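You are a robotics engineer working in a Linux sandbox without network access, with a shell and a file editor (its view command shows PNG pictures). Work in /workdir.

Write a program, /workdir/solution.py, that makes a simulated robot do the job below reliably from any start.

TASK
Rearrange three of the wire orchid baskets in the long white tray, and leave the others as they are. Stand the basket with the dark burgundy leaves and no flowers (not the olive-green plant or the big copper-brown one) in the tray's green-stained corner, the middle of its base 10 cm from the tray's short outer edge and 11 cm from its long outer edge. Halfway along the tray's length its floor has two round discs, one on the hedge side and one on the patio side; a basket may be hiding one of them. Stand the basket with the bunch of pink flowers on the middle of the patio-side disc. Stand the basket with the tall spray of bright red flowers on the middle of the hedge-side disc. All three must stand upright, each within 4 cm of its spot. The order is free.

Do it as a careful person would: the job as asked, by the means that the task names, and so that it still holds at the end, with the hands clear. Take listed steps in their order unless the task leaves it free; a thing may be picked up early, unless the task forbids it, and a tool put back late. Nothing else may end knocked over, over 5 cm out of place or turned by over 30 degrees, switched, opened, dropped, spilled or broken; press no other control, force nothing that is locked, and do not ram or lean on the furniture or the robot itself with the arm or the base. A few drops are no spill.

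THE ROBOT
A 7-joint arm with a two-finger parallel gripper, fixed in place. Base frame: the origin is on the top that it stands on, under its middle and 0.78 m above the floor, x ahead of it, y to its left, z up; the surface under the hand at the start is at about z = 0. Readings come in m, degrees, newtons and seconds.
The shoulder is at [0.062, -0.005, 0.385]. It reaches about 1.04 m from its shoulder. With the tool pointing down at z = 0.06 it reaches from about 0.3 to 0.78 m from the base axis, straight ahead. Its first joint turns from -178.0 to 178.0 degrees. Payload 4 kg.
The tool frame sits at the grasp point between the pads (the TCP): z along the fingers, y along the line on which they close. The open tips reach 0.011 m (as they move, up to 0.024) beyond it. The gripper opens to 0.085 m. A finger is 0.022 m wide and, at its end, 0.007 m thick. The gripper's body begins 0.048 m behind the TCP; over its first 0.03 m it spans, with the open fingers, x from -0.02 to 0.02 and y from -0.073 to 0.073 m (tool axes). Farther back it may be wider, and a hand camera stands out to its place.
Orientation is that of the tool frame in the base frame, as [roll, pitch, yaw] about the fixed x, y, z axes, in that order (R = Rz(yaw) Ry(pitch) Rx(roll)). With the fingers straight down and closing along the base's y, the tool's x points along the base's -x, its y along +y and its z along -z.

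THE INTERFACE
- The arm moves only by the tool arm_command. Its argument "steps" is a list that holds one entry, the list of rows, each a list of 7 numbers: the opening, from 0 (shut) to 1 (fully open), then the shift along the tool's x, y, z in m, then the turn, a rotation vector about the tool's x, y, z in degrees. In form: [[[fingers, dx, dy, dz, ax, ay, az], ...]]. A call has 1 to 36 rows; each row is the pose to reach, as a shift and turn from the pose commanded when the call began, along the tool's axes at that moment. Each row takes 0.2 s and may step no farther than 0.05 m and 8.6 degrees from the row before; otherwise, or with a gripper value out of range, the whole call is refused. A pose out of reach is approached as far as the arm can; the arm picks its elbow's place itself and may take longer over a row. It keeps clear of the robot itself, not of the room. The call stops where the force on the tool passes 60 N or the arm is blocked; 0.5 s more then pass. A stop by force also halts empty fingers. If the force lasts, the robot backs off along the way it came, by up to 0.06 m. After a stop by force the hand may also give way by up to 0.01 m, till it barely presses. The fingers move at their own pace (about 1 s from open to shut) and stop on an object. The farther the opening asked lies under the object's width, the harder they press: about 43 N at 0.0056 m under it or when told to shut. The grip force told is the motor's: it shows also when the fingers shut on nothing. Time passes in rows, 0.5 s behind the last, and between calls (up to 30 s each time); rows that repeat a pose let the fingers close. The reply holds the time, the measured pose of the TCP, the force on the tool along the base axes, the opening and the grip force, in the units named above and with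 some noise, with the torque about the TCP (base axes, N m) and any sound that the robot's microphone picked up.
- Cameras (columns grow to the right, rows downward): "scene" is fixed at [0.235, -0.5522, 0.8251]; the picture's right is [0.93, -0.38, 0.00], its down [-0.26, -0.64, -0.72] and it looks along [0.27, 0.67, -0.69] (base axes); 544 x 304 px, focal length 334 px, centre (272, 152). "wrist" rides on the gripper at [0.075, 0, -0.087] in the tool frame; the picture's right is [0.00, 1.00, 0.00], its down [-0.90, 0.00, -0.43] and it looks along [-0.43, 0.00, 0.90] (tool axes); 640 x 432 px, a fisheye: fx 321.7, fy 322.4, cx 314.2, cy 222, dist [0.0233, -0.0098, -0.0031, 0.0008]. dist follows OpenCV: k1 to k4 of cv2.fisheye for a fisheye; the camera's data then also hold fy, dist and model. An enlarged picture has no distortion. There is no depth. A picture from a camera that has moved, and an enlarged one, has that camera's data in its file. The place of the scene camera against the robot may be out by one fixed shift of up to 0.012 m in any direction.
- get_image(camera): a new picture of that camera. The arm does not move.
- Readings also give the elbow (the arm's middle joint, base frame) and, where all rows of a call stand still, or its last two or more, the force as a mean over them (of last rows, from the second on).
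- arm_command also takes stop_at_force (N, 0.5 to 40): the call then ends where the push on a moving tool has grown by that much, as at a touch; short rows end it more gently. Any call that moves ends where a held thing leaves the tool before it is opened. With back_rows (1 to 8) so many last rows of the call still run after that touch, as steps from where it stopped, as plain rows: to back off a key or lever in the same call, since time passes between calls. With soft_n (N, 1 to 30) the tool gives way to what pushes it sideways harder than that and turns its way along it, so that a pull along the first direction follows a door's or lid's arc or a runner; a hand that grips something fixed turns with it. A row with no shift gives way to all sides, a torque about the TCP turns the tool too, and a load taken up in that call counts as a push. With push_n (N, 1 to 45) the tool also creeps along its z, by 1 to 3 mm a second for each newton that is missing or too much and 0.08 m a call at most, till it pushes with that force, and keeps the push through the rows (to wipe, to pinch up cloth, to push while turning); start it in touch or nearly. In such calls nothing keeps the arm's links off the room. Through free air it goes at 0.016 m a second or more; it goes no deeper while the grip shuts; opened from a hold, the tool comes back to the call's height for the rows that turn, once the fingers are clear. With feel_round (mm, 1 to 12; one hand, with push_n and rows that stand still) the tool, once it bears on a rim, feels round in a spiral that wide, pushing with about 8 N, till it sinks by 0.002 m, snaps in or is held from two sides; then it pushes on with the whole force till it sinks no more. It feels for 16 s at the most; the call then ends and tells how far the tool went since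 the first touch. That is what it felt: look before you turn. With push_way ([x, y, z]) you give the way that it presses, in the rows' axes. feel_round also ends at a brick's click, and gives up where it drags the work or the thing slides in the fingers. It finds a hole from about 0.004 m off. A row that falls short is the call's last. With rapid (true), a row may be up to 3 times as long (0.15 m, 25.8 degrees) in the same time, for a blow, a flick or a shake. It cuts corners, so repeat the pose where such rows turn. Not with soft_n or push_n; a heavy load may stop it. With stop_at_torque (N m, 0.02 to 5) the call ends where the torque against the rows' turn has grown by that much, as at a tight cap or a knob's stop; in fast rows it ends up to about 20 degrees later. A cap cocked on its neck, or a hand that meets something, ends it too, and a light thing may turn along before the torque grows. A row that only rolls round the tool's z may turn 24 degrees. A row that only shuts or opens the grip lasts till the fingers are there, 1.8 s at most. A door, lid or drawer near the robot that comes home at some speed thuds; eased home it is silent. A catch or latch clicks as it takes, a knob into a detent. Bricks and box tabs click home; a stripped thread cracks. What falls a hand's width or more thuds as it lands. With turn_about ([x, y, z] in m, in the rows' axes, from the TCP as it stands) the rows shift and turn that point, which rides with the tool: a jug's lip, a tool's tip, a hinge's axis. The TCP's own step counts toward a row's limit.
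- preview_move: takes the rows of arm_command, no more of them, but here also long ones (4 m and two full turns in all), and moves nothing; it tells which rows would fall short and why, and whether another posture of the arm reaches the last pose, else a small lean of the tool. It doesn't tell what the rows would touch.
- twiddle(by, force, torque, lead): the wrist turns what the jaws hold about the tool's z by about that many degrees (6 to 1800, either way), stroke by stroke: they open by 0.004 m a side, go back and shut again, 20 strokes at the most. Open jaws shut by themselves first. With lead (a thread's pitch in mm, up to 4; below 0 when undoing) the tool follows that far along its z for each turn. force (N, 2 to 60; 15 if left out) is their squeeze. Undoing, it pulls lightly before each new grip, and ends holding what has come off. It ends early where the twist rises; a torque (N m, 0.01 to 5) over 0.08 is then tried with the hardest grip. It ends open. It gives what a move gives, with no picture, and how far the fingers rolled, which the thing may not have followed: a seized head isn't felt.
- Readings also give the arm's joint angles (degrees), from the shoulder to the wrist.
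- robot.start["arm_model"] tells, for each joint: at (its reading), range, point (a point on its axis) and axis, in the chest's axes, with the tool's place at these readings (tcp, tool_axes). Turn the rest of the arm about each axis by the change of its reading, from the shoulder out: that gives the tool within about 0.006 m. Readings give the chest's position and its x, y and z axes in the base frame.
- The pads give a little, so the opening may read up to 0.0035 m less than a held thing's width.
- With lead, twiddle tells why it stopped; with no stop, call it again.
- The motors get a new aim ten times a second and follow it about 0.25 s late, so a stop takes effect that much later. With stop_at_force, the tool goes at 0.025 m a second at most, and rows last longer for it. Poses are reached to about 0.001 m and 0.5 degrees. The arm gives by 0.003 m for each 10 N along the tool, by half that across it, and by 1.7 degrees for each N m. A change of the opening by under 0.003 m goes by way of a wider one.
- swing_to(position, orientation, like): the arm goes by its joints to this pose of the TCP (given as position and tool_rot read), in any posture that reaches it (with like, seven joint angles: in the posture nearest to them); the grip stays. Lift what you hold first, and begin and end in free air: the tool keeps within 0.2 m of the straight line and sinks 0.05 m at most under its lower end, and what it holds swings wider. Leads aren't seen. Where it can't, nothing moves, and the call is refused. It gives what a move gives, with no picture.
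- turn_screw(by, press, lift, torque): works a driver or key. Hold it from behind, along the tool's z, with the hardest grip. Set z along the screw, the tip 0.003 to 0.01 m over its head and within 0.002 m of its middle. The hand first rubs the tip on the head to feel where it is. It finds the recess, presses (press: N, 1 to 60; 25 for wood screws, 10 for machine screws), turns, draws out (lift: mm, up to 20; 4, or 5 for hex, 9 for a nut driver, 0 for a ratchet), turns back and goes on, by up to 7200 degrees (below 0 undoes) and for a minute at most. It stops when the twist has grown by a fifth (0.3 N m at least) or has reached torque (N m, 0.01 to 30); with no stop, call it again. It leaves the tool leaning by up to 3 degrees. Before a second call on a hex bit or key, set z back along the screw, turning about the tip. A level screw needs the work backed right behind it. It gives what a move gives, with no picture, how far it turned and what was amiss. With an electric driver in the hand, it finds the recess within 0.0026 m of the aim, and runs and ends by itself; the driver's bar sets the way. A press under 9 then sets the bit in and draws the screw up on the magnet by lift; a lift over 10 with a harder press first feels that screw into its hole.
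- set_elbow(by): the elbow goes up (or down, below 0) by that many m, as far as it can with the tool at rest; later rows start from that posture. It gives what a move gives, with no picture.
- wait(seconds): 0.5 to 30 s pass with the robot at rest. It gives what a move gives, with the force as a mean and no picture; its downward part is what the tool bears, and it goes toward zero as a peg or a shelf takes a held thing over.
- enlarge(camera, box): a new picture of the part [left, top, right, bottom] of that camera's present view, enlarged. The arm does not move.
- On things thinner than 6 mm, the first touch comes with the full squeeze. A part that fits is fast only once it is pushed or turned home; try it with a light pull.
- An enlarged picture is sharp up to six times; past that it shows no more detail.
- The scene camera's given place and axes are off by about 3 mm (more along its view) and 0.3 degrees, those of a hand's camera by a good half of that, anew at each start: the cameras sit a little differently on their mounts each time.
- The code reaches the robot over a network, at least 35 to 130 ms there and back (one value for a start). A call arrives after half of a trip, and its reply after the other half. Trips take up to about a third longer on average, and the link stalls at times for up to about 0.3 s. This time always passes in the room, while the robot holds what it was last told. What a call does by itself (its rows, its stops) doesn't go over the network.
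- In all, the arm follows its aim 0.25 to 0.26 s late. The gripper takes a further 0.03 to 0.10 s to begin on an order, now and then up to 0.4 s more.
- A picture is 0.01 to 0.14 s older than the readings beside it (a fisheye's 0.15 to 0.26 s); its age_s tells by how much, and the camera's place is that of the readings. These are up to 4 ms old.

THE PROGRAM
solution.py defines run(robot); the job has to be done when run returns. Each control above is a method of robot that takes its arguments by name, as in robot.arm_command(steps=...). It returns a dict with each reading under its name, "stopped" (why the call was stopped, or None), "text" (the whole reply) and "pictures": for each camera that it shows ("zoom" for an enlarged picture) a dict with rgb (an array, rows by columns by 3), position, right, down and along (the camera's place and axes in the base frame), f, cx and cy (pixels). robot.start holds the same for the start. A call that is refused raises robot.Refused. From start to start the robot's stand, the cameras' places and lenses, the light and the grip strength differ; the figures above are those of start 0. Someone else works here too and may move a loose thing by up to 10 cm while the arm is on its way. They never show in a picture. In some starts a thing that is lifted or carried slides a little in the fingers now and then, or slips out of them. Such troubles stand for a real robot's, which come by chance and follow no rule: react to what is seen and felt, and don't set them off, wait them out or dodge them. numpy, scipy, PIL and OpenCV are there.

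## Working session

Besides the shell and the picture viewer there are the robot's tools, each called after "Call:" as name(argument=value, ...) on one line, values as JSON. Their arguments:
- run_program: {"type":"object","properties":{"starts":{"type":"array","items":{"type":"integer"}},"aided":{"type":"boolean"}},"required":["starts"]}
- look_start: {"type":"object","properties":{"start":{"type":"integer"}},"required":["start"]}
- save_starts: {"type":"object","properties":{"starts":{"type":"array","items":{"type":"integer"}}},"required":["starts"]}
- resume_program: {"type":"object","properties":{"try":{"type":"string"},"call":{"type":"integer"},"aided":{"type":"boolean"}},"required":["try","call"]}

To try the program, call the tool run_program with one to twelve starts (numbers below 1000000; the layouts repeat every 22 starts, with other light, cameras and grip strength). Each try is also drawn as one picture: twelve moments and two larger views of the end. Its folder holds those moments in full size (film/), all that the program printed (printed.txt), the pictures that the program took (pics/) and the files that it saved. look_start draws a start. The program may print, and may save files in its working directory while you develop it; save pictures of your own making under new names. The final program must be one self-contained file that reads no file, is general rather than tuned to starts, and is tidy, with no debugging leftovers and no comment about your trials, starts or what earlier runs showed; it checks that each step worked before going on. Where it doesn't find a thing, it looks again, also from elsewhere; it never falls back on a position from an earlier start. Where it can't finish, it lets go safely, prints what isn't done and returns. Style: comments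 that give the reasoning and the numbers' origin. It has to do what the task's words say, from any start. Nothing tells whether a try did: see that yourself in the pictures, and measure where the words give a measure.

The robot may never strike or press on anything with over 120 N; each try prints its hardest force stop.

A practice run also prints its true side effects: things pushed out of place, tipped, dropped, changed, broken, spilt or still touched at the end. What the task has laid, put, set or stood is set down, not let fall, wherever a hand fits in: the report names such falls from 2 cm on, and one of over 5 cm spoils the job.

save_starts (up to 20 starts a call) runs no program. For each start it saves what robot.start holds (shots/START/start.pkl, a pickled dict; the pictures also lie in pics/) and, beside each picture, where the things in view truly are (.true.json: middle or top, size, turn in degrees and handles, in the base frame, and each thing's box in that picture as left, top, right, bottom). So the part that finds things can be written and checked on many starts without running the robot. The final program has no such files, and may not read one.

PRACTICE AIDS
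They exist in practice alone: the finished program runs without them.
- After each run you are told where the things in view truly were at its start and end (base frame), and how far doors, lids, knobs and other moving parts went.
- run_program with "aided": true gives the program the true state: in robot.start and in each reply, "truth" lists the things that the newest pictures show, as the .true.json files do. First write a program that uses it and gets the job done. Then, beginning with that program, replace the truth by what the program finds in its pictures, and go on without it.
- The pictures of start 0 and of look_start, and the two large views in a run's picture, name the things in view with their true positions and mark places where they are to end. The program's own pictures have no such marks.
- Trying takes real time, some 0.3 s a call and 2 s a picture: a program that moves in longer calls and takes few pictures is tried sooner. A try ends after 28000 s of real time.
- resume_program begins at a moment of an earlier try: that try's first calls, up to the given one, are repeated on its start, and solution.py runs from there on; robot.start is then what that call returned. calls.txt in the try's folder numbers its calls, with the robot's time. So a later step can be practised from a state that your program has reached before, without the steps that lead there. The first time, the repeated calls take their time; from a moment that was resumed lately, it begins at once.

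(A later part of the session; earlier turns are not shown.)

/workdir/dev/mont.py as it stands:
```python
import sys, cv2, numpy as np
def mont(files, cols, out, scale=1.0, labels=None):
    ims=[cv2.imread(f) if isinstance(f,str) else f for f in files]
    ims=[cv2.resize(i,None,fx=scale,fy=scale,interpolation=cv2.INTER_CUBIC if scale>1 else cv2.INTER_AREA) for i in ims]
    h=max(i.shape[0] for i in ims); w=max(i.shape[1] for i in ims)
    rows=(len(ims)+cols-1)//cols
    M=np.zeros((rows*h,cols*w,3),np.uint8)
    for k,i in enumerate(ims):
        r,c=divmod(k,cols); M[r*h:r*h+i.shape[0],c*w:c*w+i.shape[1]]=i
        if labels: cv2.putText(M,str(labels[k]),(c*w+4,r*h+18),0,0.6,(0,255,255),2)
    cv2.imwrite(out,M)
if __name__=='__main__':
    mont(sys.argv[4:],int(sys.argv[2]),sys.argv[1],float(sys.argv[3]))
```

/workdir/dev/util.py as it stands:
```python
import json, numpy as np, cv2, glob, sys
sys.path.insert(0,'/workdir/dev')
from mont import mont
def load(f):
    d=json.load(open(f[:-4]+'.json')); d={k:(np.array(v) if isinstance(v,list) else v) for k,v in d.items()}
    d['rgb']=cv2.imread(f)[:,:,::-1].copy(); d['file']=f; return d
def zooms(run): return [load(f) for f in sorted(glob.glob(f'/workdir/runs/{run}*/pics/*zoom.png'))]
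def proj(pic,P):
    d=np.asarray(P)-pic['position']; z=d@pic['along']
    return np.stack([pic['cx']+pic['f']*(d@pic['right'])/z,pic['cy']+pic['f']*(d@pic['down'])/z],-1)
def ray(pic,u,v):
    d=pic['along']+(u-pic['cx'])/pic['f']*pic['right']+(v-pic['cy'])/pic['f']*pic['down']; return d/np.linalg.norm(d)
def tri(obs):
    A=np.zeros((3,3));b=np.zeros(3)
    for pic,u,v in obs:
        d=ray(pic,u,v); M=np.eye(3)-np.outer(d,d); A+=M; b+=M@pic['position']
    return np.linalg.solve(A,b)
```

```bash
cd /workdir; tail -5 dev/main.py; grep -v "^  #" runs/016_start14/out.txt | grep -v "^fit_basket\|^room_for\|^inspect" | cut -c1-200 | sed -n 1,140p
```

```text
        except (Trouble, robot.Refused) as trouble:
            job.mishaps += 1
            print(f"Looking again: {trouble}.")
        job.arm.let_go()
    print("Not done, or not confirmed:", ", ".join(f"the {name} basket" for name in job.left))
search_tray [ 0.70078355  0.08424657 45.26475021] [4.8s]
survey tray(702,84) 45.0 s0.58 n5 red(860,77) copper(924,443) burgundy(634,127) olive(885,215) pink(772,278) spots (348,-142) (634,126) (748,9){'pink': 583, 'red': 131} [12.7s]
fit_lean foot(634,128) K(632,127,239) yaw79 lean0.0 low15 bend2 tip31.4 s0.54 | true burg dK(-1,-1,2) dyaw1 tilt0 low13 c(633,128) [0.1s]
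find_way gap30 len40 [0.0s]
confirm foot(636,126) K(633,127,237) yaw78 lean0.0 low13 bend3 tip31.4 s0.53 | true burg dK(0,-1,-0) dyaw-0 tilt0 low13 c(633,128) [0.3s]
confirm foot(634,126) K(633,128,237) yaw79 lean0.0 low13 bend1 tip31.4 s0.58 | true burg dK(0,-0,-0) dyaw1 tilt0 low13 c(633,128) [0.2s]
pick_up heading394 tilt10 opp1 w64.7 [0.5s]
watch slide-3 foot(627,118) K(634,127,255) yaw79 lean2.7 low29 bend1 tip31.4 s0.60 | true burg dK(1,-0,3) dyaw1 tilt0 low29 c(633,127) [0.5s]
watch slide9 foot(591,78) K(597,93,245) yaw72 lean3.8 low18 bend1 tip31.4 s0.62 | true burg dK(-1,-2,-3) dyaw4 tilt0 low24 c(598,95) [0.4s]
watch slide4 foot(551,52) K(554,61,249) yaw68 lean2.0 low24 bend1 tip31.4 s0.61 | true burg dK(-3,-3,-8) dyaw5 tilt0 low33 c(557,65) [0.4s]
watch slide1 foot(509,9) K(506,15,251) yaw63 lean1.4 low26 bend1 tip31.4 s0.61 | true burg dK(-4,-3,-9) dyaw5 tilt0 low37 c(510,18) [0.4s]
carry  [1.7s]
survey tray(702,85) 45.1 s0.58 n5 red(865,77) copper(926,447) burgundy(511,16) pink(772,278) olive(887,216) spots (349,-142) (632,129) (748,9){'pink': 523, 'red': 112} [5.7s]
fit_lean foot(511,17) K(511,16,229) yaw55 lean0.0 low5 bend1 tip30.4 s0.57 | true burg dK(0,-1,1) dyaw1 tilt0 low4 c(511,17) [0.1s]
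find_way gap30 len23 [0.0s]
confirm foot(512,16) K(511,16,226) yaw55 lean0.0 low2 bend1 tip30.4 s0.56 | true burg dK(-0,-1,-2) dyaw1 tilt0 low4 c(511,17) [0.3s]
confirm foot(510,15) K(511,16,227) yaw55 lean0.0 low3 bend1 tip30.4 s0.60 | true burg dK(0,-1,-1) dyaw1 tilt0 low4 c(511,17) [0.3s]
pick_up heading370 tilt10 opp1 w62.9 [0.5s]
watch slide2 foot(508,10) K(510,13,248) yaw56 lean0.6 low24 bend1 tip30.4 s0.70 | true burg dK(-2,-1,-2) dyaw1 tilt0 low27 c(512,14) [0.3s]
watch slide4 foot(456,-28) K(469,-22,247) yaw53 lean3.3 low21 bend1 tip30.4 s0.65 | true burg dK(-3,-2,-6) dyaw1 tilt0 low29 c(472,-21) [0.4s]
watch slide-1 foot(440,-65) K(439,-62,255) yaw51 lean0.9 low30 bend1 tip30.4 s0.67 | true burg dK(-4,-2,-4) dyaw1 tilt0 low35 c(442,-61) [0.5s]
watch slide2 foot(381,-109) K(381,-104,248) yaw47 lean1.4 low23 bend1 tip30.4 s0.65 | true burg dK(-3,-2,-4) dyaw4 tilt0 low28 c(384,-102) [0.3s]
watch slide2 foot(348,-144) K(347,-136,251) yaw45 lean2.0 low25 bend1 tip30.4 s0.62 | true burg dK(-5,-2,-5) dyaw3 tilt1 low33 c(353,-135) [0.4s]
TROUBLE in carry nothing takes the basket's weight
survey tray(701,84) 45.2 s0.63 n5 red(862,78) burgundy(345,-151) copper(922,441) olive(884,214) pink(771,278) spots (348,-143) (633,127) (748,9){'pink': 570, 'red': 105} [7.9s]
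fit_lean foot(772,278) K(769,271,228) yaw48 lean0.0 low4 bend8 tip30.0 s0.52 | true rose dK(1,-2,-0) dyaw0 tilt0 low4 c(771,279) [0.0s]
find_way gap17 len21 [0.0s]
confirm foot(771,276) K(766,272,222) yaw48 lean0.0 low-2 bend7 tip30.0 s0.51 | true rose dK(-2,-1,-6) dyaw0 tilt0 low4 c(771,279) [0.2s]
confirm foot(766,275) K(767,272,229) yaw49 lean0.0 low5 bend4 tip30.0 s0.57 | true rose dK(-1,-1,1) dyaw1 tilt0 low4 c(771,279) [0.2s]
pick_up heading363 tilt15 opp1 w61.9 [0.4s]
watch slide1 foot(764,276) K(766,273,250) yaw49 lean0.1 low26 bend4 tip30.0 s0.64 | true rose dK(-1,-1,0) dyaw1 tilt0 low27 c(770,280) [0.3s]
TROUBLE in carry the basket slipped out of the pinch
survey tray(701,84) 45.2 s0.64 n5 burgundy(342,-152) red(862,76) copper(921,441) pink(762,232) olive(886,215) spots (348,-144) (634,127) (748,8){'pink': 768, 'red': 186} [6.0s]
fit_lean foot(757,228) K(764,224,230) yaw17 lean4.9 low2 bend15 tip29.7 s0.56 | true rose dK(-1,-1,2) dyaw1 tilt0 low4 c(761,231) [0.1s]
find_way gap14 len16 [0.0s]
confirm foot(758,229) K(763,223,223) yaw17 lean4.9 low-5 bend18 tip29.7 s0.57 | true rose dK(-2,-2,-5) dyaw1 tilt0 low4 c(761,231) [0.2s]
confirm foot(754,231) K(764,224,225) yaw15 lean4.9 low-3 bend16 tip29.7 s0.50 | true rose dK(-1,-1,-3) dyaw-1 tilt0 low4 c(761,231) [0.2s]
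pick_up heading332 tilt25 opp1 w61.3 [0.5s]
watch slide1 foot(742,221) K(761,224,246) yaw21 lean8.1 low16 bend16 tip29.7 s0.60 | true rose dK(-3,-2,-4) dyaw5 tilt0 low27 c(760,231) [0.4s]
watch slide7 foot(713,191) K(721,192,242) yaw21 lean5.3 low13 bend16 tip29.7 s0.57 | true rose dK(-5,-1,-11) dyaw5 tilt2 low29 c(725,199) [0.4s]
watch slide8 foot(667,151) K(663,151,239) yaw20 lean3.8 low11 bend16 tip29.7 s0.61 | true rose dK(-8,2,-20) dyaw4 tilt3 low32 c(672,157) [0.4s]
watch slide3 foot(650,138) K(642,138,244) yaw21 lean3.8 low16 bend16 tip29.7 s0.64 | true rose dK(-8,2,-23) dyaw5 tilt4 low40 c(653,144) [0.4s]
carry  [1.6s]
survey tray(701,84) 45.1 s0.59 n5 burgundy(342,-152) red(862,76) copper(923,444) olive(887,214) pink(656,143) spots (347,-143) (633,126) (748,10){'pink': 819, 'red': 167} [6.7s]
fit_lean foot(656,142) K(659,135,238) yaw19 lean0.0 low14 bend8 tip29.7 s0.55 | true rose dK(1,-1,1) dyaw2 tilt0 low13 c(655,141) [0.1s]
find_way gap15 len9 [0.3s]
confirm foot(654,139) K(657,134,234) yaw18 lean0.0 low10 bend6 tip29.7 s0.58 | true rose dK(-1,-2,-3) dyaw1 tilt0 low13 c(655,141) [0.2s]
confirm foot(650,141) K(658,135,237) yaw17 lean0.0 low13 bend10 tip29.7 s0.67 | true rose dK(0,-1,0) dyaw0 tilt0 low13 c(655,141) [0.2s]
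pick_up heading334 tilt10 opp1 w61.4 [0.4s]
watch slide-1 foot(649,142) K(659,136,254) yaw17 lean0.7 low29 bend10 tip29.7 s0.69 | true rose dK(0,-0,2) dyaw0 tilt0 low28 c(655,142) [0.3s]
watch slide-0 foot(657,118) K(667,110,252) yaw17 lean0.8 low28 bend10 tip29.7 s0.71 | true rose dK(1,0,3) dyaw0 tilt0 low26 c(663,116) [0.5s]
watch slide1 foot(631,126) K(643,120,252) yaw17 lean0.9 low27 bend10 tip29.7 s0.70 | true rose dK(1,0,2) dyaw-0 tilt1 low26 c(638,125) [0.4s]
TROUBLE in carry nothing takes the basket's weight
survey tray(700,83) 45.2 s0.57 n5 copper(924,446) red(865,77) burgundy(343,-152) olive(888,217) pink(639,123) spots (348,-144) (632,125) (747,9){'pink': 807, 'red': 143} [5.5s]
fit_lean foot(856,77) K(875,57,228) yaw53 lean5.1 low0 bend19 tip30.7 s0.61 | true red  dK(-0,-1,-0) dyaw0 tilt0 low4 c(860,76) [0.1s]
find_way gap30 len13 [0.0s]
confirm foot(855,76) K(875,57,229) yaw53 lean5.1 low1 bend17 tip30.7 s0.54 | true red  dK(-0,-1,1) dyaw0 tilt0 low4 c(860,76) [0.2s]
confirm foot(857,75) K(875,57,228) yaw53 lean5.1 low0 bend17 tip30.7 s0.48 | true red  dK(0,-1,-0) dyaw0 tilt0 low4 c(860,76) [0.2s]
pick_up heading53 tilt50 opp0 w45.4 [0.5s]
watch slide10 foot(838,90) K(878,56,239) yaw56 lean11.5 low12 bend17 tip30.7 s0.50 | true red  dK(4,-1,-10) dyaw3 tilt1 low25 c(859,74) [0.4s]
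watch slide-2 foot(803,41) K(834,10,252) yaw55 lean8.9 low25 bend17 tip30.7 s0.49 | true red  dK(3,-2,-7) dyaw2 tilt3 low32 c(819,26) [0.4s]
watch slide1 foot(756,10) K(777,-16,248) yaw54 lean6.3 low21 bend17 tip30.7 s0.47 | true red  dK(3,-2,-7) dyaw1 tilt5 low26 c(765,-2) [0.5s]
watch slide-2 foot(760,-24) K(767,-16,252) yaw54 lean6.8 low22 bend17 tip30.7 s0.47 | true red  dK(3,0,-4) dyaw-0 tilt7 low23 c(755,-9) [0.4s]
watch slide3 foot(745,8) K(752,19,249) yaw55 lean7.1 low19 bend17 tip30.7 s0.48 | true red  dK(3,2,-7) dyaw1 tilt7 low24 c(739,24) [0.4s]
carry  [2.1s]
survey tray(702,84) 45.2 s0.50 n5 copper(924,445) burgundy(343,-153) red(739,26) olive(888,217) pink(638,123) spots (349,-143) (634,127) (749,10){'pink': 724, 'red': 124} [6.4s]
fit_lean foot(344,-152) K(345,-150,229) yaw38 lean0.0 low5 bend2 tip31.2 s0.61 | true burg dK(0,-1,1) dyaw-1 tilt0 low4 c(345,-149) [0.1s]
fit_lean foot(633,123) K(642,117,240) yaw18 lean4.7 low13 bend14 tip29.0 s0.54 | true rose dK(-0,-2,3) dyaw-0 tilt0 low13 c(639,124) [0.1s]
fit_lean foot(730,25) K(747,3,236) yaw44 lean6.0 low8 bend16 tip31.0 s0.60 | true red  dK(0,-1,-1) dyaw-0 tilt0 low13 c(735,24) [0.1s]
fit_lean foot(637,120) K(643,117,239) yaw17 lean4.4 low10 bend18 tip29.5 s0.54 | true rose dK(1,-2,2) dyaw-1 tilt0 low13 c(639,124) [0.1s]
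find_way gap30 len1 [0.0s]
confirm foot(637,121) K(643,116,235) yaw17 lean4.4 low7 bend20 tip29.5 s0.58 | true rose dK(1,-3,-2) dyaw-1 tilt0 low13 c(639,124) [0.2s]
confirm foot(638,118) K(642,117,237) yaw19 lean4.4 low8 bend17 tip29.5 s0.48 | true rose dK(0,-2,-0) dyaw1 tilt0 low13 c(639,124) [0.3s]
pick_up heading17 tilt10 opp0 w43.8 [0.5s]
watch slide-2 foot(637,119) K(642,117,259) yaw18 lean4.3 low31 bend17 tip29.5 s0.50 | true rose dK(0,-1,2) dyaw-0 tilt0 low34 c(638,124) [0.4s]
watch slide1 foot(631,128) K(630,108,252) yaw18 lean1.0 low27 bend17 tip29.5 s0.49 | true rose dK(0,-2,2) dyaw0 tilt4 low23 c(629,122) [0.4s]
TROUBLE in carry nothing takes the basket's weight
survey tray(701,84) 45.0 s0.55 n5 burgundy(344,-152) copper(922,443) red(734,25) olive(887,214) pink(620,120) spots (348,-142) (633,127) (748,9){'pink': 613, 'red': 155} [6.9s]
fit_lean foot(344,-150) K(345,-150,229) yaw39 lean0.0 low5 bend1 tip31.3 s0.60 | true burg dK(0,-1,1) dyaw0 tilt0 low4 c(345,-149) [0.1s]
fit_lean foot(623,120) K(626,114,239) yaw25 lean0.0 low15 bend8 tip29.4 s0.57 | true rose dK(0,-1,2) dyaw-1 tilt0 low13 c(622,120) [0.1s]
fit_lean foot(729,26) K(746,3,238) yaw44 lean6.1 low10 bend16 tip30.7 s0.60 | true red  dK(-1,-1,1) dyaw-0 tilt0 low13 c(735,24) [0.1s]
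fit_lean foot(732,27) K(747,3,237) yaw44 lean4.4 low11 bend14 tip30.8 s0.60 | true red  dK(-0,-1,0) dyaw-0 tilt0 low13 c(735,24) [0.1s]
find_way gap30 len3 [0.0s]
confirm foot(726,24) K(747,4,234) yaw41 lean4.4 low8 bend13 tip30.8 s0.57 | true red  dK(-0,-0,-3) dyaw-3 tilt0 low13 c(735,24) [0.2s]
confirm foot(729,29) K(747,3,237) yaw44 lean4.4 low11 bend17 tip30.8 s0.50 | true red  dK(0,-1,-0) dyaw0 tilt0 low13 c(735,24) [0.2s]
pick_up heading44 tilt10 opp0 w45.5 [0.5s]
watch slide13 foot(726,20) K(744,-3,241) yaw41 lean4.1 low15 bend17 tip30.8 s0.47 | true red  dK(1,-1,4) dyaw-1 tilt0 low13 c(733,17) [0.3s]
TROUBLE in carry the basket slipped out of the pinch
survey tray(701,84) 45.1 s0.51 n5 burgundy(343,-152) copper(922,443) red(727,13) pink(623,121) olive(886,215) spots (348,-143) (633,126) (748,9){'pink': 760, 'red': 78} [4.5s]
fit_lean foot(344,-151) K(345,-150,227) yaw39 lean0.0 low3 bend1 tip31.1 s0.62 | true burg dK(-0,-1,-1) dyaw0 tilt0 low4 c(345,-149) [0.1s]
fit_lean foot(622,122) K(628,115,237) yaw26 lean0.0 low13 bend9 tip29.2 s0.54 | true rose dK(2,-0,0) dyaw0 tilt0 low13 c(622,120) [0.1s]
fit_lean foot(718,14) K(736,-9,238) yaw42 lean7.7 low9 bend19 tip31.6 s0.60 | true red  dK(-1,-1,1) dyaw-0 tilt0 low13 c(726,12) [0.1s]
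fit_lean foot(719,16) K(737,-9,237) yaw42 lean7.8 low8 bend16 tip31.2 s0.61 | true red  dK(-0,-1,-0) dyaw-0 tilt0 low13 c(726,12) [0.0s]
find_way gap30 len3 [0.0s]
confirm foot(715,17) K(736,-9,231) yaw41 lean7.8 low2 bend15 tip31.2 s0.55 | true red  dK(-1,-1,-6) dyaw-1 tilt0 low13 c(726,12) [0.2s]
confirm foot(719,17) K(736,-9,236) yaw42 lean7.8 low7 bend18 tip31.2 s0.47 | true red  dK(-1,-1,-1) dyaw-0 tilt0 low13 c(726,12) [0.2s]
pick_up heading42 tilt15 opp0 w46.2 [0.4s]
watch slide9 foot(715,12) K(734,-12,247) yaw42 lean8.0 low18 bend18 tip31.2 s0.45 | true red  dK(-3,-3,-9) dyaw-0 tilt2 low31 c(724,9) [0.3s]
watch slide6 foot(714,4) K(742,-4,247) yaw37 lean10.4 low16 bend18 tip31.2 s0.51 | true red  dK(1,-5,-14) dyaw-4 tilt7 low30 c(738,10) [0.4s]
watch slide-2 foot(748,7) K(778,4,261) yaw37 lean10.8 low29 bend18 tip31.2 s0.52 | true red  dK(2,-3,-11) dyaw-4 tilt8 low40 c(772,16) [0.3s]
carry  [1.1s]
survey tray(701,84) 45.1 s0.54 n5 burgundy(343,-151) copper(923,444) red(773,3) pink(623,119) olive(886,216) spots (348,-143) (633,127) (748,9){'pink': 777, 'red': 84} [5.9s]
fit_lean foot(769,6) K(775,-22,237) yaw28 lean4.0 low11 bend13 tip31.5 s0.56 | true red  dK(0,-2,-0) dyaw1 tilt0 low13 c(770,2) [0.1s]
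find_way gap30 len3 [0.0s]
confirm foot(767,6) K(775,-21,234) yaw26 lean4.0 low9 bend13 tip31.5 s0.60 | true red  dK(0,-1,-3) dyaw-1 tilt0 low13 c(770,2) [0.2s]
confirm foot(768,7) K(775,-22,237) yaw27 lean4.0 low11 bend15 tip31.5 s0.50 | true red  dK(0,-2,-0) dyaw-0 tilt0 low13 c(770,2) [0.3s]
pick_up heading28 tilt10 opp0 w46.6 [0.5s]
watch slide6 foot(764,-26) K(776,-28,248) yaw26 lean4.3 low20 bend15 tip31.5 s0.45 | true red  dK(-1,-2,-5) dyaw0 tilt7 low21 c(768,-14) [0.4s]
watch slide1 foot(763,-30) K(774,-27,254) yaw26 lean5.2 low25 bend15 tip31.5 s0.47 | true red  dK(-2,-3,-6) dyaw1 tilt8 low26 c(767,-15) [0.5s]
watch slide3 foot(747,8) K(751,25,254) yaw26 lean8.1 low24 bend15 tip31.5 s0.45 | true red  dK(-3,-4,-9) dyaw0 tilt12 low26 c(747,32) [0.5s]
TROUBLE in carry nothing takes the basket's weight
survey tray(702,85) 45.1 s0.51 n5 burgundy(345,-151) copper(924,445) red(738,28) olive(889,216) pink(622,120) spots (349,-142) (634,127) (749,10){'pink': 685, 'red': 116} [4.4s]
fit_lean foot(344,-151) K(346,-150,230) yaw38 lean0.0 low6 bend2 tip30.4 s0.61 | true burg dK(1,-1,2) dyaw-1 tilt0 low4 c(345,-149) [0.0s]
fit_lean foot(623,121) K(626,114,240) yaw25 lean0.0 low16 bend7 tip28.8 s0.53 | true rose dK(-0,-1,3) dyaw-1 tilt0 low13 c(622,120) [0.0s]
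fit_lean foot(731,28) K(741,4,238) yaw32 lean4.1 low11 bend16 tip31.3 s0.61 | true red  dK(-0,-1,1) dyaw-0 tilt0 low13 c(734,26) [0.0s]
fit_lean foot(727,31) K(741,5,236) yaw32 lean7.7 low7 bend17 tip31.3 s0.62 | true red  dK(0,0,-1) dyaw0 tilt0 low13 c(734,26) [0.0s]
find_way gap30 len4 [0.0s]
confirm foot(727,31) K(739,4,233) yaw32 lean7.7 low3 bend20 tip31.3 s0.51 | true red  dK(-2,-1,-4) dyaw-0 tilt0 low13 c(734,26) [0.2s]
confirm foot(728,32) K(740,2,235) yaw33 lean7.7 low5 bend20 tip31.3 s0.47 | true red  dK(-1,-3,-2) dyaw1 tilt0 low13 c(734,26) [0.2s]
pick_up heading32 tilt10 opp0 w46.3 [0.4s]
watch slide3 foot(742,13) K(739,1,253) yaw31 lean2.9 low26 bend20 tip31.3 s0.50 | true red  dK(-3,-2,-8) dyaw-1 tilt4 low33 c(739,19) [0.3s]
watch slide4 foot(744,9) K(718,12,252) yaw32 lean5.7 low25 bend20 tip31.3 s0.47 | true red  dK(-5,-4,-11) dyaw0 tilt11 low28 c(728,23) [0.3s]
watch slide1 foot(749,7) K(722,12,254) yaw32 lean6.1 low26 bend20 tip31.3 s0.47 | true red  dK(-5,-4,-12) dyaw1 tilt11 low31 c(732,23) [0.3s]
TROUBLE in carry nothing takes the basket's weight
survey tray(702,84) 45.1 s0.51 n5 copper(925,445) burgundy(345,-151) red(729,16) olive(888,214) pink(622,120) spots (349,-142) (634,127) (749,10){'pink': 558, 'red': 102} [3.9s]
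fit_lean foot(344,-151) K(345,-151,227) yaw39 lean0.0 low3 bend1 tip31.9 s0.61 | true burg dK(-0,-2,-1) dyaw0 tilt0 low4 c(345,-149) [0.0s]
fit_lean foot(622,121) K(627,114,239) yaw25 lean0.0 low15 bend8 tip29.7 s0.58 | true rose dK(1,-1,2) dyaw-1 tilt0 low13 c(622,120) [0.0s]
fit_lean foot(725,19) K(725,-8,237) yaw10 lean4.2 low11 bend16 tip31.6 s0.64 | true red  dK(-0,-1,0) dyaw1 tilt0 low13 c(727,15) [0.1s]
fit_lean foot(728,17) K(725,-9,237) yaw9 lean0.0 low13 bend25 tip31.2 s0.62 | true red  dK(0,-2,-0) dyaw0 tilt0 low13 c(727,15) [0.1s]
find_way gap30 len3 [0.0s]
confirm foot(729,11) K(725,-9,234) yaw12 lean0.0 low10 bend21 tip31.2 s0.61 | true red  dK(0,-2,-3) dyaw3 tilt0 low13 c(727,15) [0.2s]
confirm foot(730,17) K(725,-8,236) yaw7 lean0.0 low12 bend26 tip31.2 s0.57 | true red  dK(-0,-1,-1) dyaw-2 tilt0 low13 c(727,15) [0.2s]
pick_up heading54 tilt10 opp1 w64.4 [0.5s]
watch slide5 foot(717,8) K(727,-12,247) yaw7 lean3.8 low20 bend26 tip31.2 s0.57 | true red  dK(-2,-3,-6) dyaw-4 tilt0 low29 c(729,13) [0.3s]
watch slide-2 foot(748,9) K(757,-13,257) yaw7 lean3.5 low30 bend26 tip31.2 s0.56 | true red  dK(-2,-3,-4) dyaw-4 tilt1 low37 c(760,13) [0.4s]
TROUBLE in carry nothing takes the basket's weight
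```

```bash
cd /workdir; grep -n "wait\|^pick_up\|TROUBLE\|^carry" runs/016_start14/out.txt | cut -c1-110 | sed -n 1,50p; sed -n 95,125p runs/016_start14/out.txt | cut -c1-190; ls runs/016_start14/pics | head -5; ls runs/016_start14/pics | wc -l; cat dev/t_scene.py | head -40
```

```text
35:  #27 wait t53.6 p(633,128,235) F[-1.1, -0.2, -0.3] w0.0853 gf0.2 q(5,41,-10,82,3,49,21) 
37:pick_up heading394 tilt10 opp1 w64.7 [0.5s]
40:  #31 wait t58.6 p(632,128,251) F[-0.2, -0.2, -4.2] w0.0643 gf39.8 q(5,39,-10,81,2,51,21) 
47:  #38 wait t67.2 p(510,20,261) F[-0.8, -0.3, -2.7] w0.0638 gf39.0 q(-5,23,-7,109,-1,38,18) 
49:  #40 wait t72.1 p(511,20,229) F[0.2, 0.1, -2.2] w0.0636 gf37.8 q(-5,26,-6,111,-1,33,18) 
51:  #42 wait t74.7 p(511,19,230) F[-0.3, 0.0, -2.7] w0.0636 gf37.4 q(-5,26,-6,111,-1,33,18) 
53:  #44 wait t77.3 p(511,19,230) F[-0.2, 0.0, -2.0] w0.0636 gf37.3 q(-5,26,-6,111,-1,33,18) 
54:carry  [1.7s]
55:  #45 wait t78.9 p(511,19,230) F[0.5, -0.2, -2.4] w0.0636 gf37.7 q(-5,26,-6,111,-1,33,18) 
57:  #47 wait t81.5 p(511,20,230) F[0.1, 0.5, -2.9] w0.0636 gf37.7 q(-5,26,-6,111,-1,33,18) 
59:  #49 wait t84.0 p(511,20,230) F[-0.3, -0.2, -2.7] w0.0636 gf37.1 q(-5,26,-6,111,-1,33,18) 
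61:  #51 wait t86.6 p(512,19,230) F[-0.6, -0.1, -3.0] w0.0636 gf37.4 q(-5,26,-6,111,-1,33,18) 
97:  #81 wait t128.0 p(513,16,225) F[0.1, 0.1, -0.7] w0.085 gf0.1 q(-2,27,-4,110,1,33,8) 
99:pick_up heading370 tilt10 opp1 w62.9 [0.5s]
102:  #85 wait t132.9 p(513,16,248) F[-0.5, 0.3, -3.8] w0.0644 gf40.1 q(-3,24,-5,109,0,37,9) 
111:  #94 wait t142.8 p(355,-133,256) F[0.3, 0.7, -5.2] w0.0644 gf39.7 q(-31,10,-2,130,-9,32,36) 
113:  #96 wait t146.7 p(356,-132,237) F[1.0, 0.0, -2.5] w0.0644 gf39.7 q(-31,12,-2,132,-10,27,38) 
115:  #98 wait t149.3 p(356,-132,237) F[-0.3, -0.2, -2.9] w0.0644 gf39.8 q(-31,12,-2,132,-10,27,38) 
117:  #100 wait t151.9 p(356,-132,237) F[0.9, 0.3, -3.3] w0.0644 gf40.3 q(-31,12,-2,132,-10,27,38) 
118:TROUBLE in carry nothing takes the basket's weight
119:  #101 wait t153.5 p(356,-132,237) F[0.3, -0.4, -4.0] w0.0644 gf39.8 q(-31,12,-2,132,-10,27,38) 
121:  #103 wait t156.1 p(356,-132,237) F[-0.6, 0.0, -3.1] w0.0644 gf38.9 q(-31,12,-2,132,-10,27,38) 
123:  #105 wait t158.7 p(356,-132,237) F[-0.1, -0.2, -3.0] w0.0644 gf39.8 q(-31,12,-2,132,-10,27,38) 
125:  #107 wait t161.3 p(356,-133,237) F[-0.3, 0.3, -3.0] w0.0644 gf39.7 q(-31,12,-2,132,-10,27,38) 
163:  #138 wait t205.0 p(770,272,224) F[-0.1, 0.4, -0.9] w0.085 gf0.0 q(19,64,-13,37,18,67,-26) 
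165:pick_up heading363 tilt15 opp1 w61.9 [0.4s]
168:  #142 wait t210.0 p(769,272,247) F[-0.1, -0.4, -3.2] w0.0593 gf40.4 q(20,63,-13,34,18,71,-25) 
170:TROUBLE in carry the basket slipped out of the pinch
171:  #144 wait t213.7 p(739,231,265) F[0.3, 0.5, 13.6] w0.0226 gf40.6 q(15,53,-15,52,20,61,-27) 
208:  #175 wait t260.8 p(766,223,225) F[0.4, 0.7, -0.5] w0.084 gf0.1 q(28,62,8,40,13,68,-56) 
210:pick_up heading332 tilt25 opp1 w61.3 [0.5s]
213:  #179 wait t265.9 p(764,222,248) F[1.2, -0.3, -4.8] w0.0616 gf40.0 q(28,61,8,39,13,70,-55) 
220:  #186 wait t274.3 p(651,133,264) F[-0.4, 0.2, -3.3] w0.0616 gf40.5 q(30,37,12,87,18,42,-61) 
222:  #188 wait t278.8 p(651,133,237) F[-0.7, 0.4, -2.1] w0.0616 gf40.1 q(30,40,13,89,18,37,-63) 
223:carry  [1.6s]
224:  #189 wait t280.4 p(651,133,237) F[-0.1, 1.1, -1.3] w0.0616 gf40.8 q(30,40,13,89,18,37,-63) 
261:  #220 wait t326.4 p(656,134,235) F[0.1, 0.3, -0.3] w0.0831 gf0.0 q(21,44,10,74,-1,55,-40) 
263:pick_up heading334 tilt10 opp1 w61.4 [0.4s]
266:  #224 wait t331.3 p(657,135,249) F[0.9, -0.5, -3.4] w0.0614 gf39.7 q(21,43,10,73,-0,57,-40) 
271:  #229 wait t336.4 p(640,119,248) F[0.5, 0.3, -3.9] w0.0614 gf39.6 q(21,41,10,78,-0,54,-40) 
273:  #231 wait t339.8 p(640,119,234) F[0.2, 0.2, -2.5] w0.0614 gf39.8 q(20,42,10,78,-0,53,-40) 
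275:  #233 wait t342.4 p(640,119,234) F[0.5, 0.4, -3.4] w0.0614 gf40.0 q(21,42,10,79,-0,52,-40) 
277:  #235 wait t345.1 p(640,119,234) F[-0.9, -0.8, -2.8] w0.0614 gf39.7 q(20,42,10,78,-0,52,-40) 
278:TROUBLE in carry nothing takes the basket's weight
279:  #236 wait t346.7 p(640,119,234) F[-0.3, 0.2, -3.3] w0.0614 gf40.0 q(21,42,10,78,-0,53,-40) 
281:  #238 wait t349.3 p(641,119,235) F[1.0, -0.7, -2.8] w0.0614 gf40.3 q(20,42,10,78,-0,53,-40) 
283:  #240 wait t352.0 p(641,119,235) F[-0.1, 0.1, -2.1] w0.0614 gf39.8 q(20,42,10,78,-0,53,-40) 
285:  #242 wait t354.6 p(641,118,235) F[0.5, -0.4, -3.0] w0.0614 gf39.5 q(20,42,10,78,-0,53,-40) 
322:  #273 wait t398.6 p(860,41,224) F[0.3, 0.0, -0.1] w0.0675 gf0.1 q(-24,76,-49,37,3,56,66) 
324:pick_up heading53 tilt50 opp0 w45.4 [0.5s]
  #79 arm_ t126.1 p(513,16,224) F[-0.5, -0.4, -0.5] w0.085 gf0.0 q(-2,27,-4,111,1,33,8) 
confirm foot(510,15) K(511,16,227) yaw55 lean0.0 low3 bend1 tip30.4 s0.60 | true burg dK(0,-1,-1) dyaw1 tilt0 low4 c(511,17) [0.3s]
  #81 wait t128.0 p(513,16,225) F[0.1, 0.1, -0.7] w0.085 gf0.1 q(-2,27,-4,110,1,33,8) 
  #82 arm_ t129.9 p(513,16,225) F[0.6, 0.8, 0.5] w0.0644 gf40.2 q(-3,27,-5,110,0,33,9) 
pick_up heading370 tilt10 opp1 w62.9 [0.5s]
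  #83 arm_ t130.9 p(513,16,248) F[-0.3, 0.1, -4.0] w0.0644 gf39.8 q(-3,24,-5,109,0,37,9) 
watch slide2 foot(508,10) K(510,13,248) yaw56 lean0.6 low24 bend1 tip30.4 s0.70 | true burg dK(-2,-1,-2) dyaw1 tilt0 low27 c(512,14) [0.3s]
  #85 wait t132.9 p(513,16,248) F[-0.5, 0.3, -3.8] w0.0644 gf40.1 q(-3,24,-5,109,0,37,9) 
  #86 arm_ t134.6 p(474,-19,250) F[-0.4, -0.5, -4.1] w0.0644 gf40.2 q(-7,20,-4,116,-1,34,12) 
watch slide4 foot(456,-28) K(469,-22,247) yaw53 lean3.3 low21 bend1 tip30.4 s0.65 | true burg dK(-3,-2,-6) dyaw1 tilt0 low29 c(472,-21) [0.4s]
  #88 arm_ t136.7 p(444,-59,256) F[0.3, -0.8, -3.3] w0.0644 gf40.2 q(-14,17,-4,119,-3,35,18) 
watch slide-1 foot(440,-65) K(439,-62,255) yaw51 lean0.9 low30 bend1 tip30.4 s0.67 | true burg dK(-4,-2,-4) dyaw1 tilt0 low35 c(442,-61) [0.5s]
  #90 arm_ t139.0 p(386,-101,252) F[0.1, 0.5, -3.9] w0.0644 gf39.8 q(-24,12,-3,128,-7,31,28) 
watch slide2 foot(381,-109) K(381,-104,248) yaw47 lean1.4 low23 bend1 tip30.4 s0.65 | true burg dK(-3,-2,-4) dyaw4 tilt0 low28 c(384,-102) [0.3s]
  #92 arm_ t140.8 p(355,-134,256) F[-0.4, 0.5, -2.8] w0.0644 gf39.2 q(-31,10,-2,130,-9,32,37) 
watch slide2 foot(348,-144) K(347,-136,251) yaw45 lean2.0 low25 bend1 tip30.4 s0.62 | true burg dK(-5,-2,-5) dyaw3 tilt1 low33 c(353,-135) [0.4s]
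  #94 wait t142.8 p(355,-133,256) F[0.3, 0.7, -5.2] w0.0644 gf39.7 q(-31,10,-2,130,-9,32,36) 
  #95 arm_ t145.1 p(356,-132,237) F[-0.2, 0.3, -2.7] w0.0644 gf40.0 q(-31,12,-2,132,-10,27,38) stopped in row 8: the force on the tool changed by as much as was aske
  #96 wait t146.7 p(356,-132,237) F[1.0, 0.0, -2.5] w0.0644 gf39.7 q(-31,12,-2,132,-10,27,38) 
  #97 arm_ t147.7 p(356,-132,237) F[-0.5, -0.2, -2.6] w0.0644 gf39.4 q(-31,12,-2,132,-10,27,38) stopped in row 2: the force on the tool changed by as much as was aske
  #98 wait t149.3 p(356,-132,237) F[-0.3, -0.2, -2.9] w0.0644 gf39.8 q(-31,12,-2,132,-10,27,38) 
  #99 arm_ t150.3 p(356,-132,237) F[-0.2, -1.5, -3.8] w0.0644 gf39.1 q(-31,12,-2,132,-10,27,38) stopped in row 2: the force on the tool changed by as much as was aske
  #100 wait t151.9 p(356,-132,237) F[0.9, 0.3, -3.3] w0.0644 gf40.3 q(-31,12,-2,132,-10,27,38) 
TROUBLE in carry nothing takes the basket's weight
  #101 wait t153.5 p(356,-132,237) F[0.3, -0.4, -4.0] w0.0644 gf39.8 q(-31,12,-2,132,-10,27,38) 
  #102 arm_ t154.5 p(356,-132,237) F[0.3, -0.4, -3.7] w0.0644 gf39.4 q(-31,12,-2,132,-10,27,37) stopped in row 2: the force on the tool changed by as much as was aske
  #103 wait t156.1 p(356,-132,237) F[-0.6, 0.0, -3.1] w0.0644 gf38.9 q(-31,12,-2,132,-10,27,38) 
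  #104 arm_ t157.1 p(356,-133,237) F[0.7, 0.1, -3.0] w0.0644 gf40.1 q(-31,12,-2,132,-10,27,37) stopped in row 2: the force on the tool changed by as much as was aske
  #105 wait t158.7 p(356,-132,237) F[-0.1, -0.2, -3.0] w0.0644 gf39.8 q(-31,12,-2,132,-10,27,38) 
  #106 arm_ t159.7 p(356,-133,237) F[0.6, -0.8, -2.7] w0.0644 gf39.3 q(-31,12,-2,132,-10,27,38) stopped in row 2: the force on the tool changed by as much as was aske
  #107 wait t161.3 p(356,-133,237) F[-0.3, 0.3, -3.0] w0.0644 gf39.7 q(-31,12,-2,132,-10,27,38) 
000_scene.json
000_scene.png
000_wrist.json
000_wrist.png
004_zoom.json
430
import json,time,sys,glob
sys.path.insert(0,'/workdir')
from util import load
from solution import *
np.set_printoptions(suppress=True,linewidth=200)
runs=sorted(glob.glob('/workdir/runs/01[12]_*'))[int(sys.argv[1])::int(sys.argv[2])]
for run in runs:
    files=sorted(glob.glob(f'{run}/pics/*zoom.png'))
    c=np.array([(0.736,0.121),(0.666,0.05),(0.701,0.085)][int(run.split('start')[1])%3])
    uv=lambda p:'(%.0f,%.0f)'%((p[:2]-c)@level(45.)[:2]*1000,(p[:2]-c)@level(135.)[:2]*1000)
    t=time.time(); V=[View(load(f),0.085) for f in files[:5]]; rough=search_tray(V[0]); t1=time.time()-t
    print(run[-7:],'rough',uv(rough),'%.1f %.2f %.1fs'%(rough[2],tray_match(V[:1],rough[None],0.002)[0],t1))
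    for views in (V,[View(load(f),0.085) for f in files[-4:]]):
        t=time.time(); S=Scene(views,rough); lm=S.tray.landmarks(views,[b.foot for b in S.baskets])
        print('   tray',uv(S.tray.pose),'%.2f'%S.tray.score,lm,[uv(p) for p in S.tray.spots(*lm).values()] if lm else '',len(S.baskets),' '.join(n[:3]+uv(b.foot)+'%.2f'%b.score for n,b in S.named.items()),{k:len(v) for k,v in S.flowers.items()},'%.1fs'%(time.time()-t))
```

```bash
cd /workdir; ls runs/016_start14; sed -n 24,34p runs/016_start14/calls.txt | cut -c1-300; cat runs/016_start14/pics/029_zoom.json; cat util.py | head -40; python -c "
import pickle;L=pickle.load(open('runs/016_start14/log.pkl','rb'));print(L[12])"
```

```text
calls.txt
film
film.png
log.pkl
out.txt
pics
printed.txt
solution.py
24 47.3 s enlarge
25 51.8 s arm_command
26 51.9 s enlarge
27 53.6 s wait
28 55.5 s arm_command
29 56.5 s arm_command
30 56.6 s enlarge
31 58.6 s wait
32 60.0 s arm_command
33 60.1 s enlarge
34 62.9 s arm_command
{'n': 33, 'T': {'burgundy orchid basket': {'name': 'burgundy orchid basket', 'centre': [0.598, 0.095, 0.154], 'size': [0.104, 0.104, 0.259], 'yaw': -112.0, 'tilt': 0, 'foot_top_z': [0.024, 0.284], 'handles': [[0.598, 0.095, 0.248]]}, 'red velvet basket': {'name': 'red velvet basket', 'centre': [0.86, 0.076, 0.134], 'size': [0.104, 0.104, 0.259], 'yaw': -127.0, 'tilt': 0, 'foot_top_z': [0.004, 0.263], 'handles': [[0.875, 0.058, 0.228]]}, 'rose skirt basket': {'name': 'rose skirt basket', 'centre': [0.771, 0.279, 0.134], 'size': [0.104, 0.104, 0.259], 'yaw': -132.0, 'tilt': 0, 'foot_top_z': [0.004, 0.263], 'handles': [[0.768, 0.273, 0.228]]}, 'golden fan basket': {'name': 'golden fan basket', 'centre': [0.88, 0.216, 0.134], 'size': [0.104, 0.104, 0.259], 'yaw': -121.0, 'tilt': 0, 'foot_top_z': [0.004, 0.263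], 'handles': [[0.877, 0.233, 0.228]]}}}cat: runs/016_start14/pics/029_zoom.json: No such file or directory
cat: util.py: No such file or directory
```

```bash
cd /workdir; cat runs/016_start14/pics/030_zoom.json; cat dev/util.py | head -30; ls runs/016_start14/pics | grep png | tr '\n' ' ' | cut -c1-600; ls dev
```

```text
{"position": [0.6675, 0.1511, 0.4235], "right": [0.5581, -0.8298, 0.0011], "down": [-0.7996, -0.5374, 0.2678], "along": [-0.2216, -0.1503, -0.9635], "f": 762.8, "cx": 323.2, "cy": 397.2, "age_s": 0.184}import json, numpy as np, cv2, glob, sys
sys.path.insert(0,'/workdir/dev')
from mont import mont
def load(f):
    d=json.load(open(f[:-4]+'.json')); d={k:(np.array(v) if isinstance(v,list) else v) for k,v in d.items()}
    d['rgb']=cv2.imread(f)[:,:,::-1].copy(); d['file']=f; return d
def zooms(run): return [load(f) for f in sorted(glob.glob(f'/workdir/runs/{run}*/pics/*zoom.png'))]
def proj(pic,P):
    d=np.asarray(P)-pic['position']; z=d@pic['along']
    return np.stack([pic['cx']+pic['f']*(d@pic['right'])/z,pic['cy']+pic['f']*(d@pic['down'])/z],-1)
def ray(pic,u,v):
    d=pic['along']+(u-pic['cx'])/pic['f']*pic['right']+(v-pic['cy'])/pic['f']*pic['down']; return d/np.linalg.norm(d)
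def tri(obs):
    A=np.zeros((3,3));b=np.zeros(3)
    for pic,u,v in obs:
        d=ray(pic,u,v); M=np.eye(3)-np.outer(d,d); A+=M; b+=M@pic['position']
    return np.linalg.solve(A,b)
000_scene.png 000_wrist.png 004_zoom.png 007_zoom.png 009_zoom.png 011_zoom.png 014_zoom.png 016_zoom.png 019_zoom.png 021_zoom.png 023_zoom.png 030_zoom.png 033_zoom.png 037_zoom.png 041_zoom.png 043_zoom.png 046_zoom.png 071_zoom.png 073_zoom.png 076_zoom.png 078_zoom.png 080_zoom.png 083_zoom.png 086_zoom.png 088_zoom.png 090_zoom.png 096_zoom.png 099_zoom.png 103_zoom.png 107_zoom.png 109_zoom.png 111_zoom.png 114_zoom.png 138_zoom.png 140_zoom.png 142_zoom.png 144_zoom.png 146_zoom.png 149_zoom.png 151_zoom.png 154_zoom.png 156_zoom.png 161_zoom.png 164_zoom.png 168_zoom.png 179_zoom.png 
a.png
b.png
build.sh
c.png
m1.py
m2.py
main.py
mont.py
motion.py
o1.txt
o2.txt
proto_aided.py
redcloud.npy
t_col.py
t_dark.py
t_fit.py
t_prof.py
t_rect.py
t_scene.py
t_search.py
t_tray.py
tab.py
trace.py
util.py
v
vis.py
vis2.py
```

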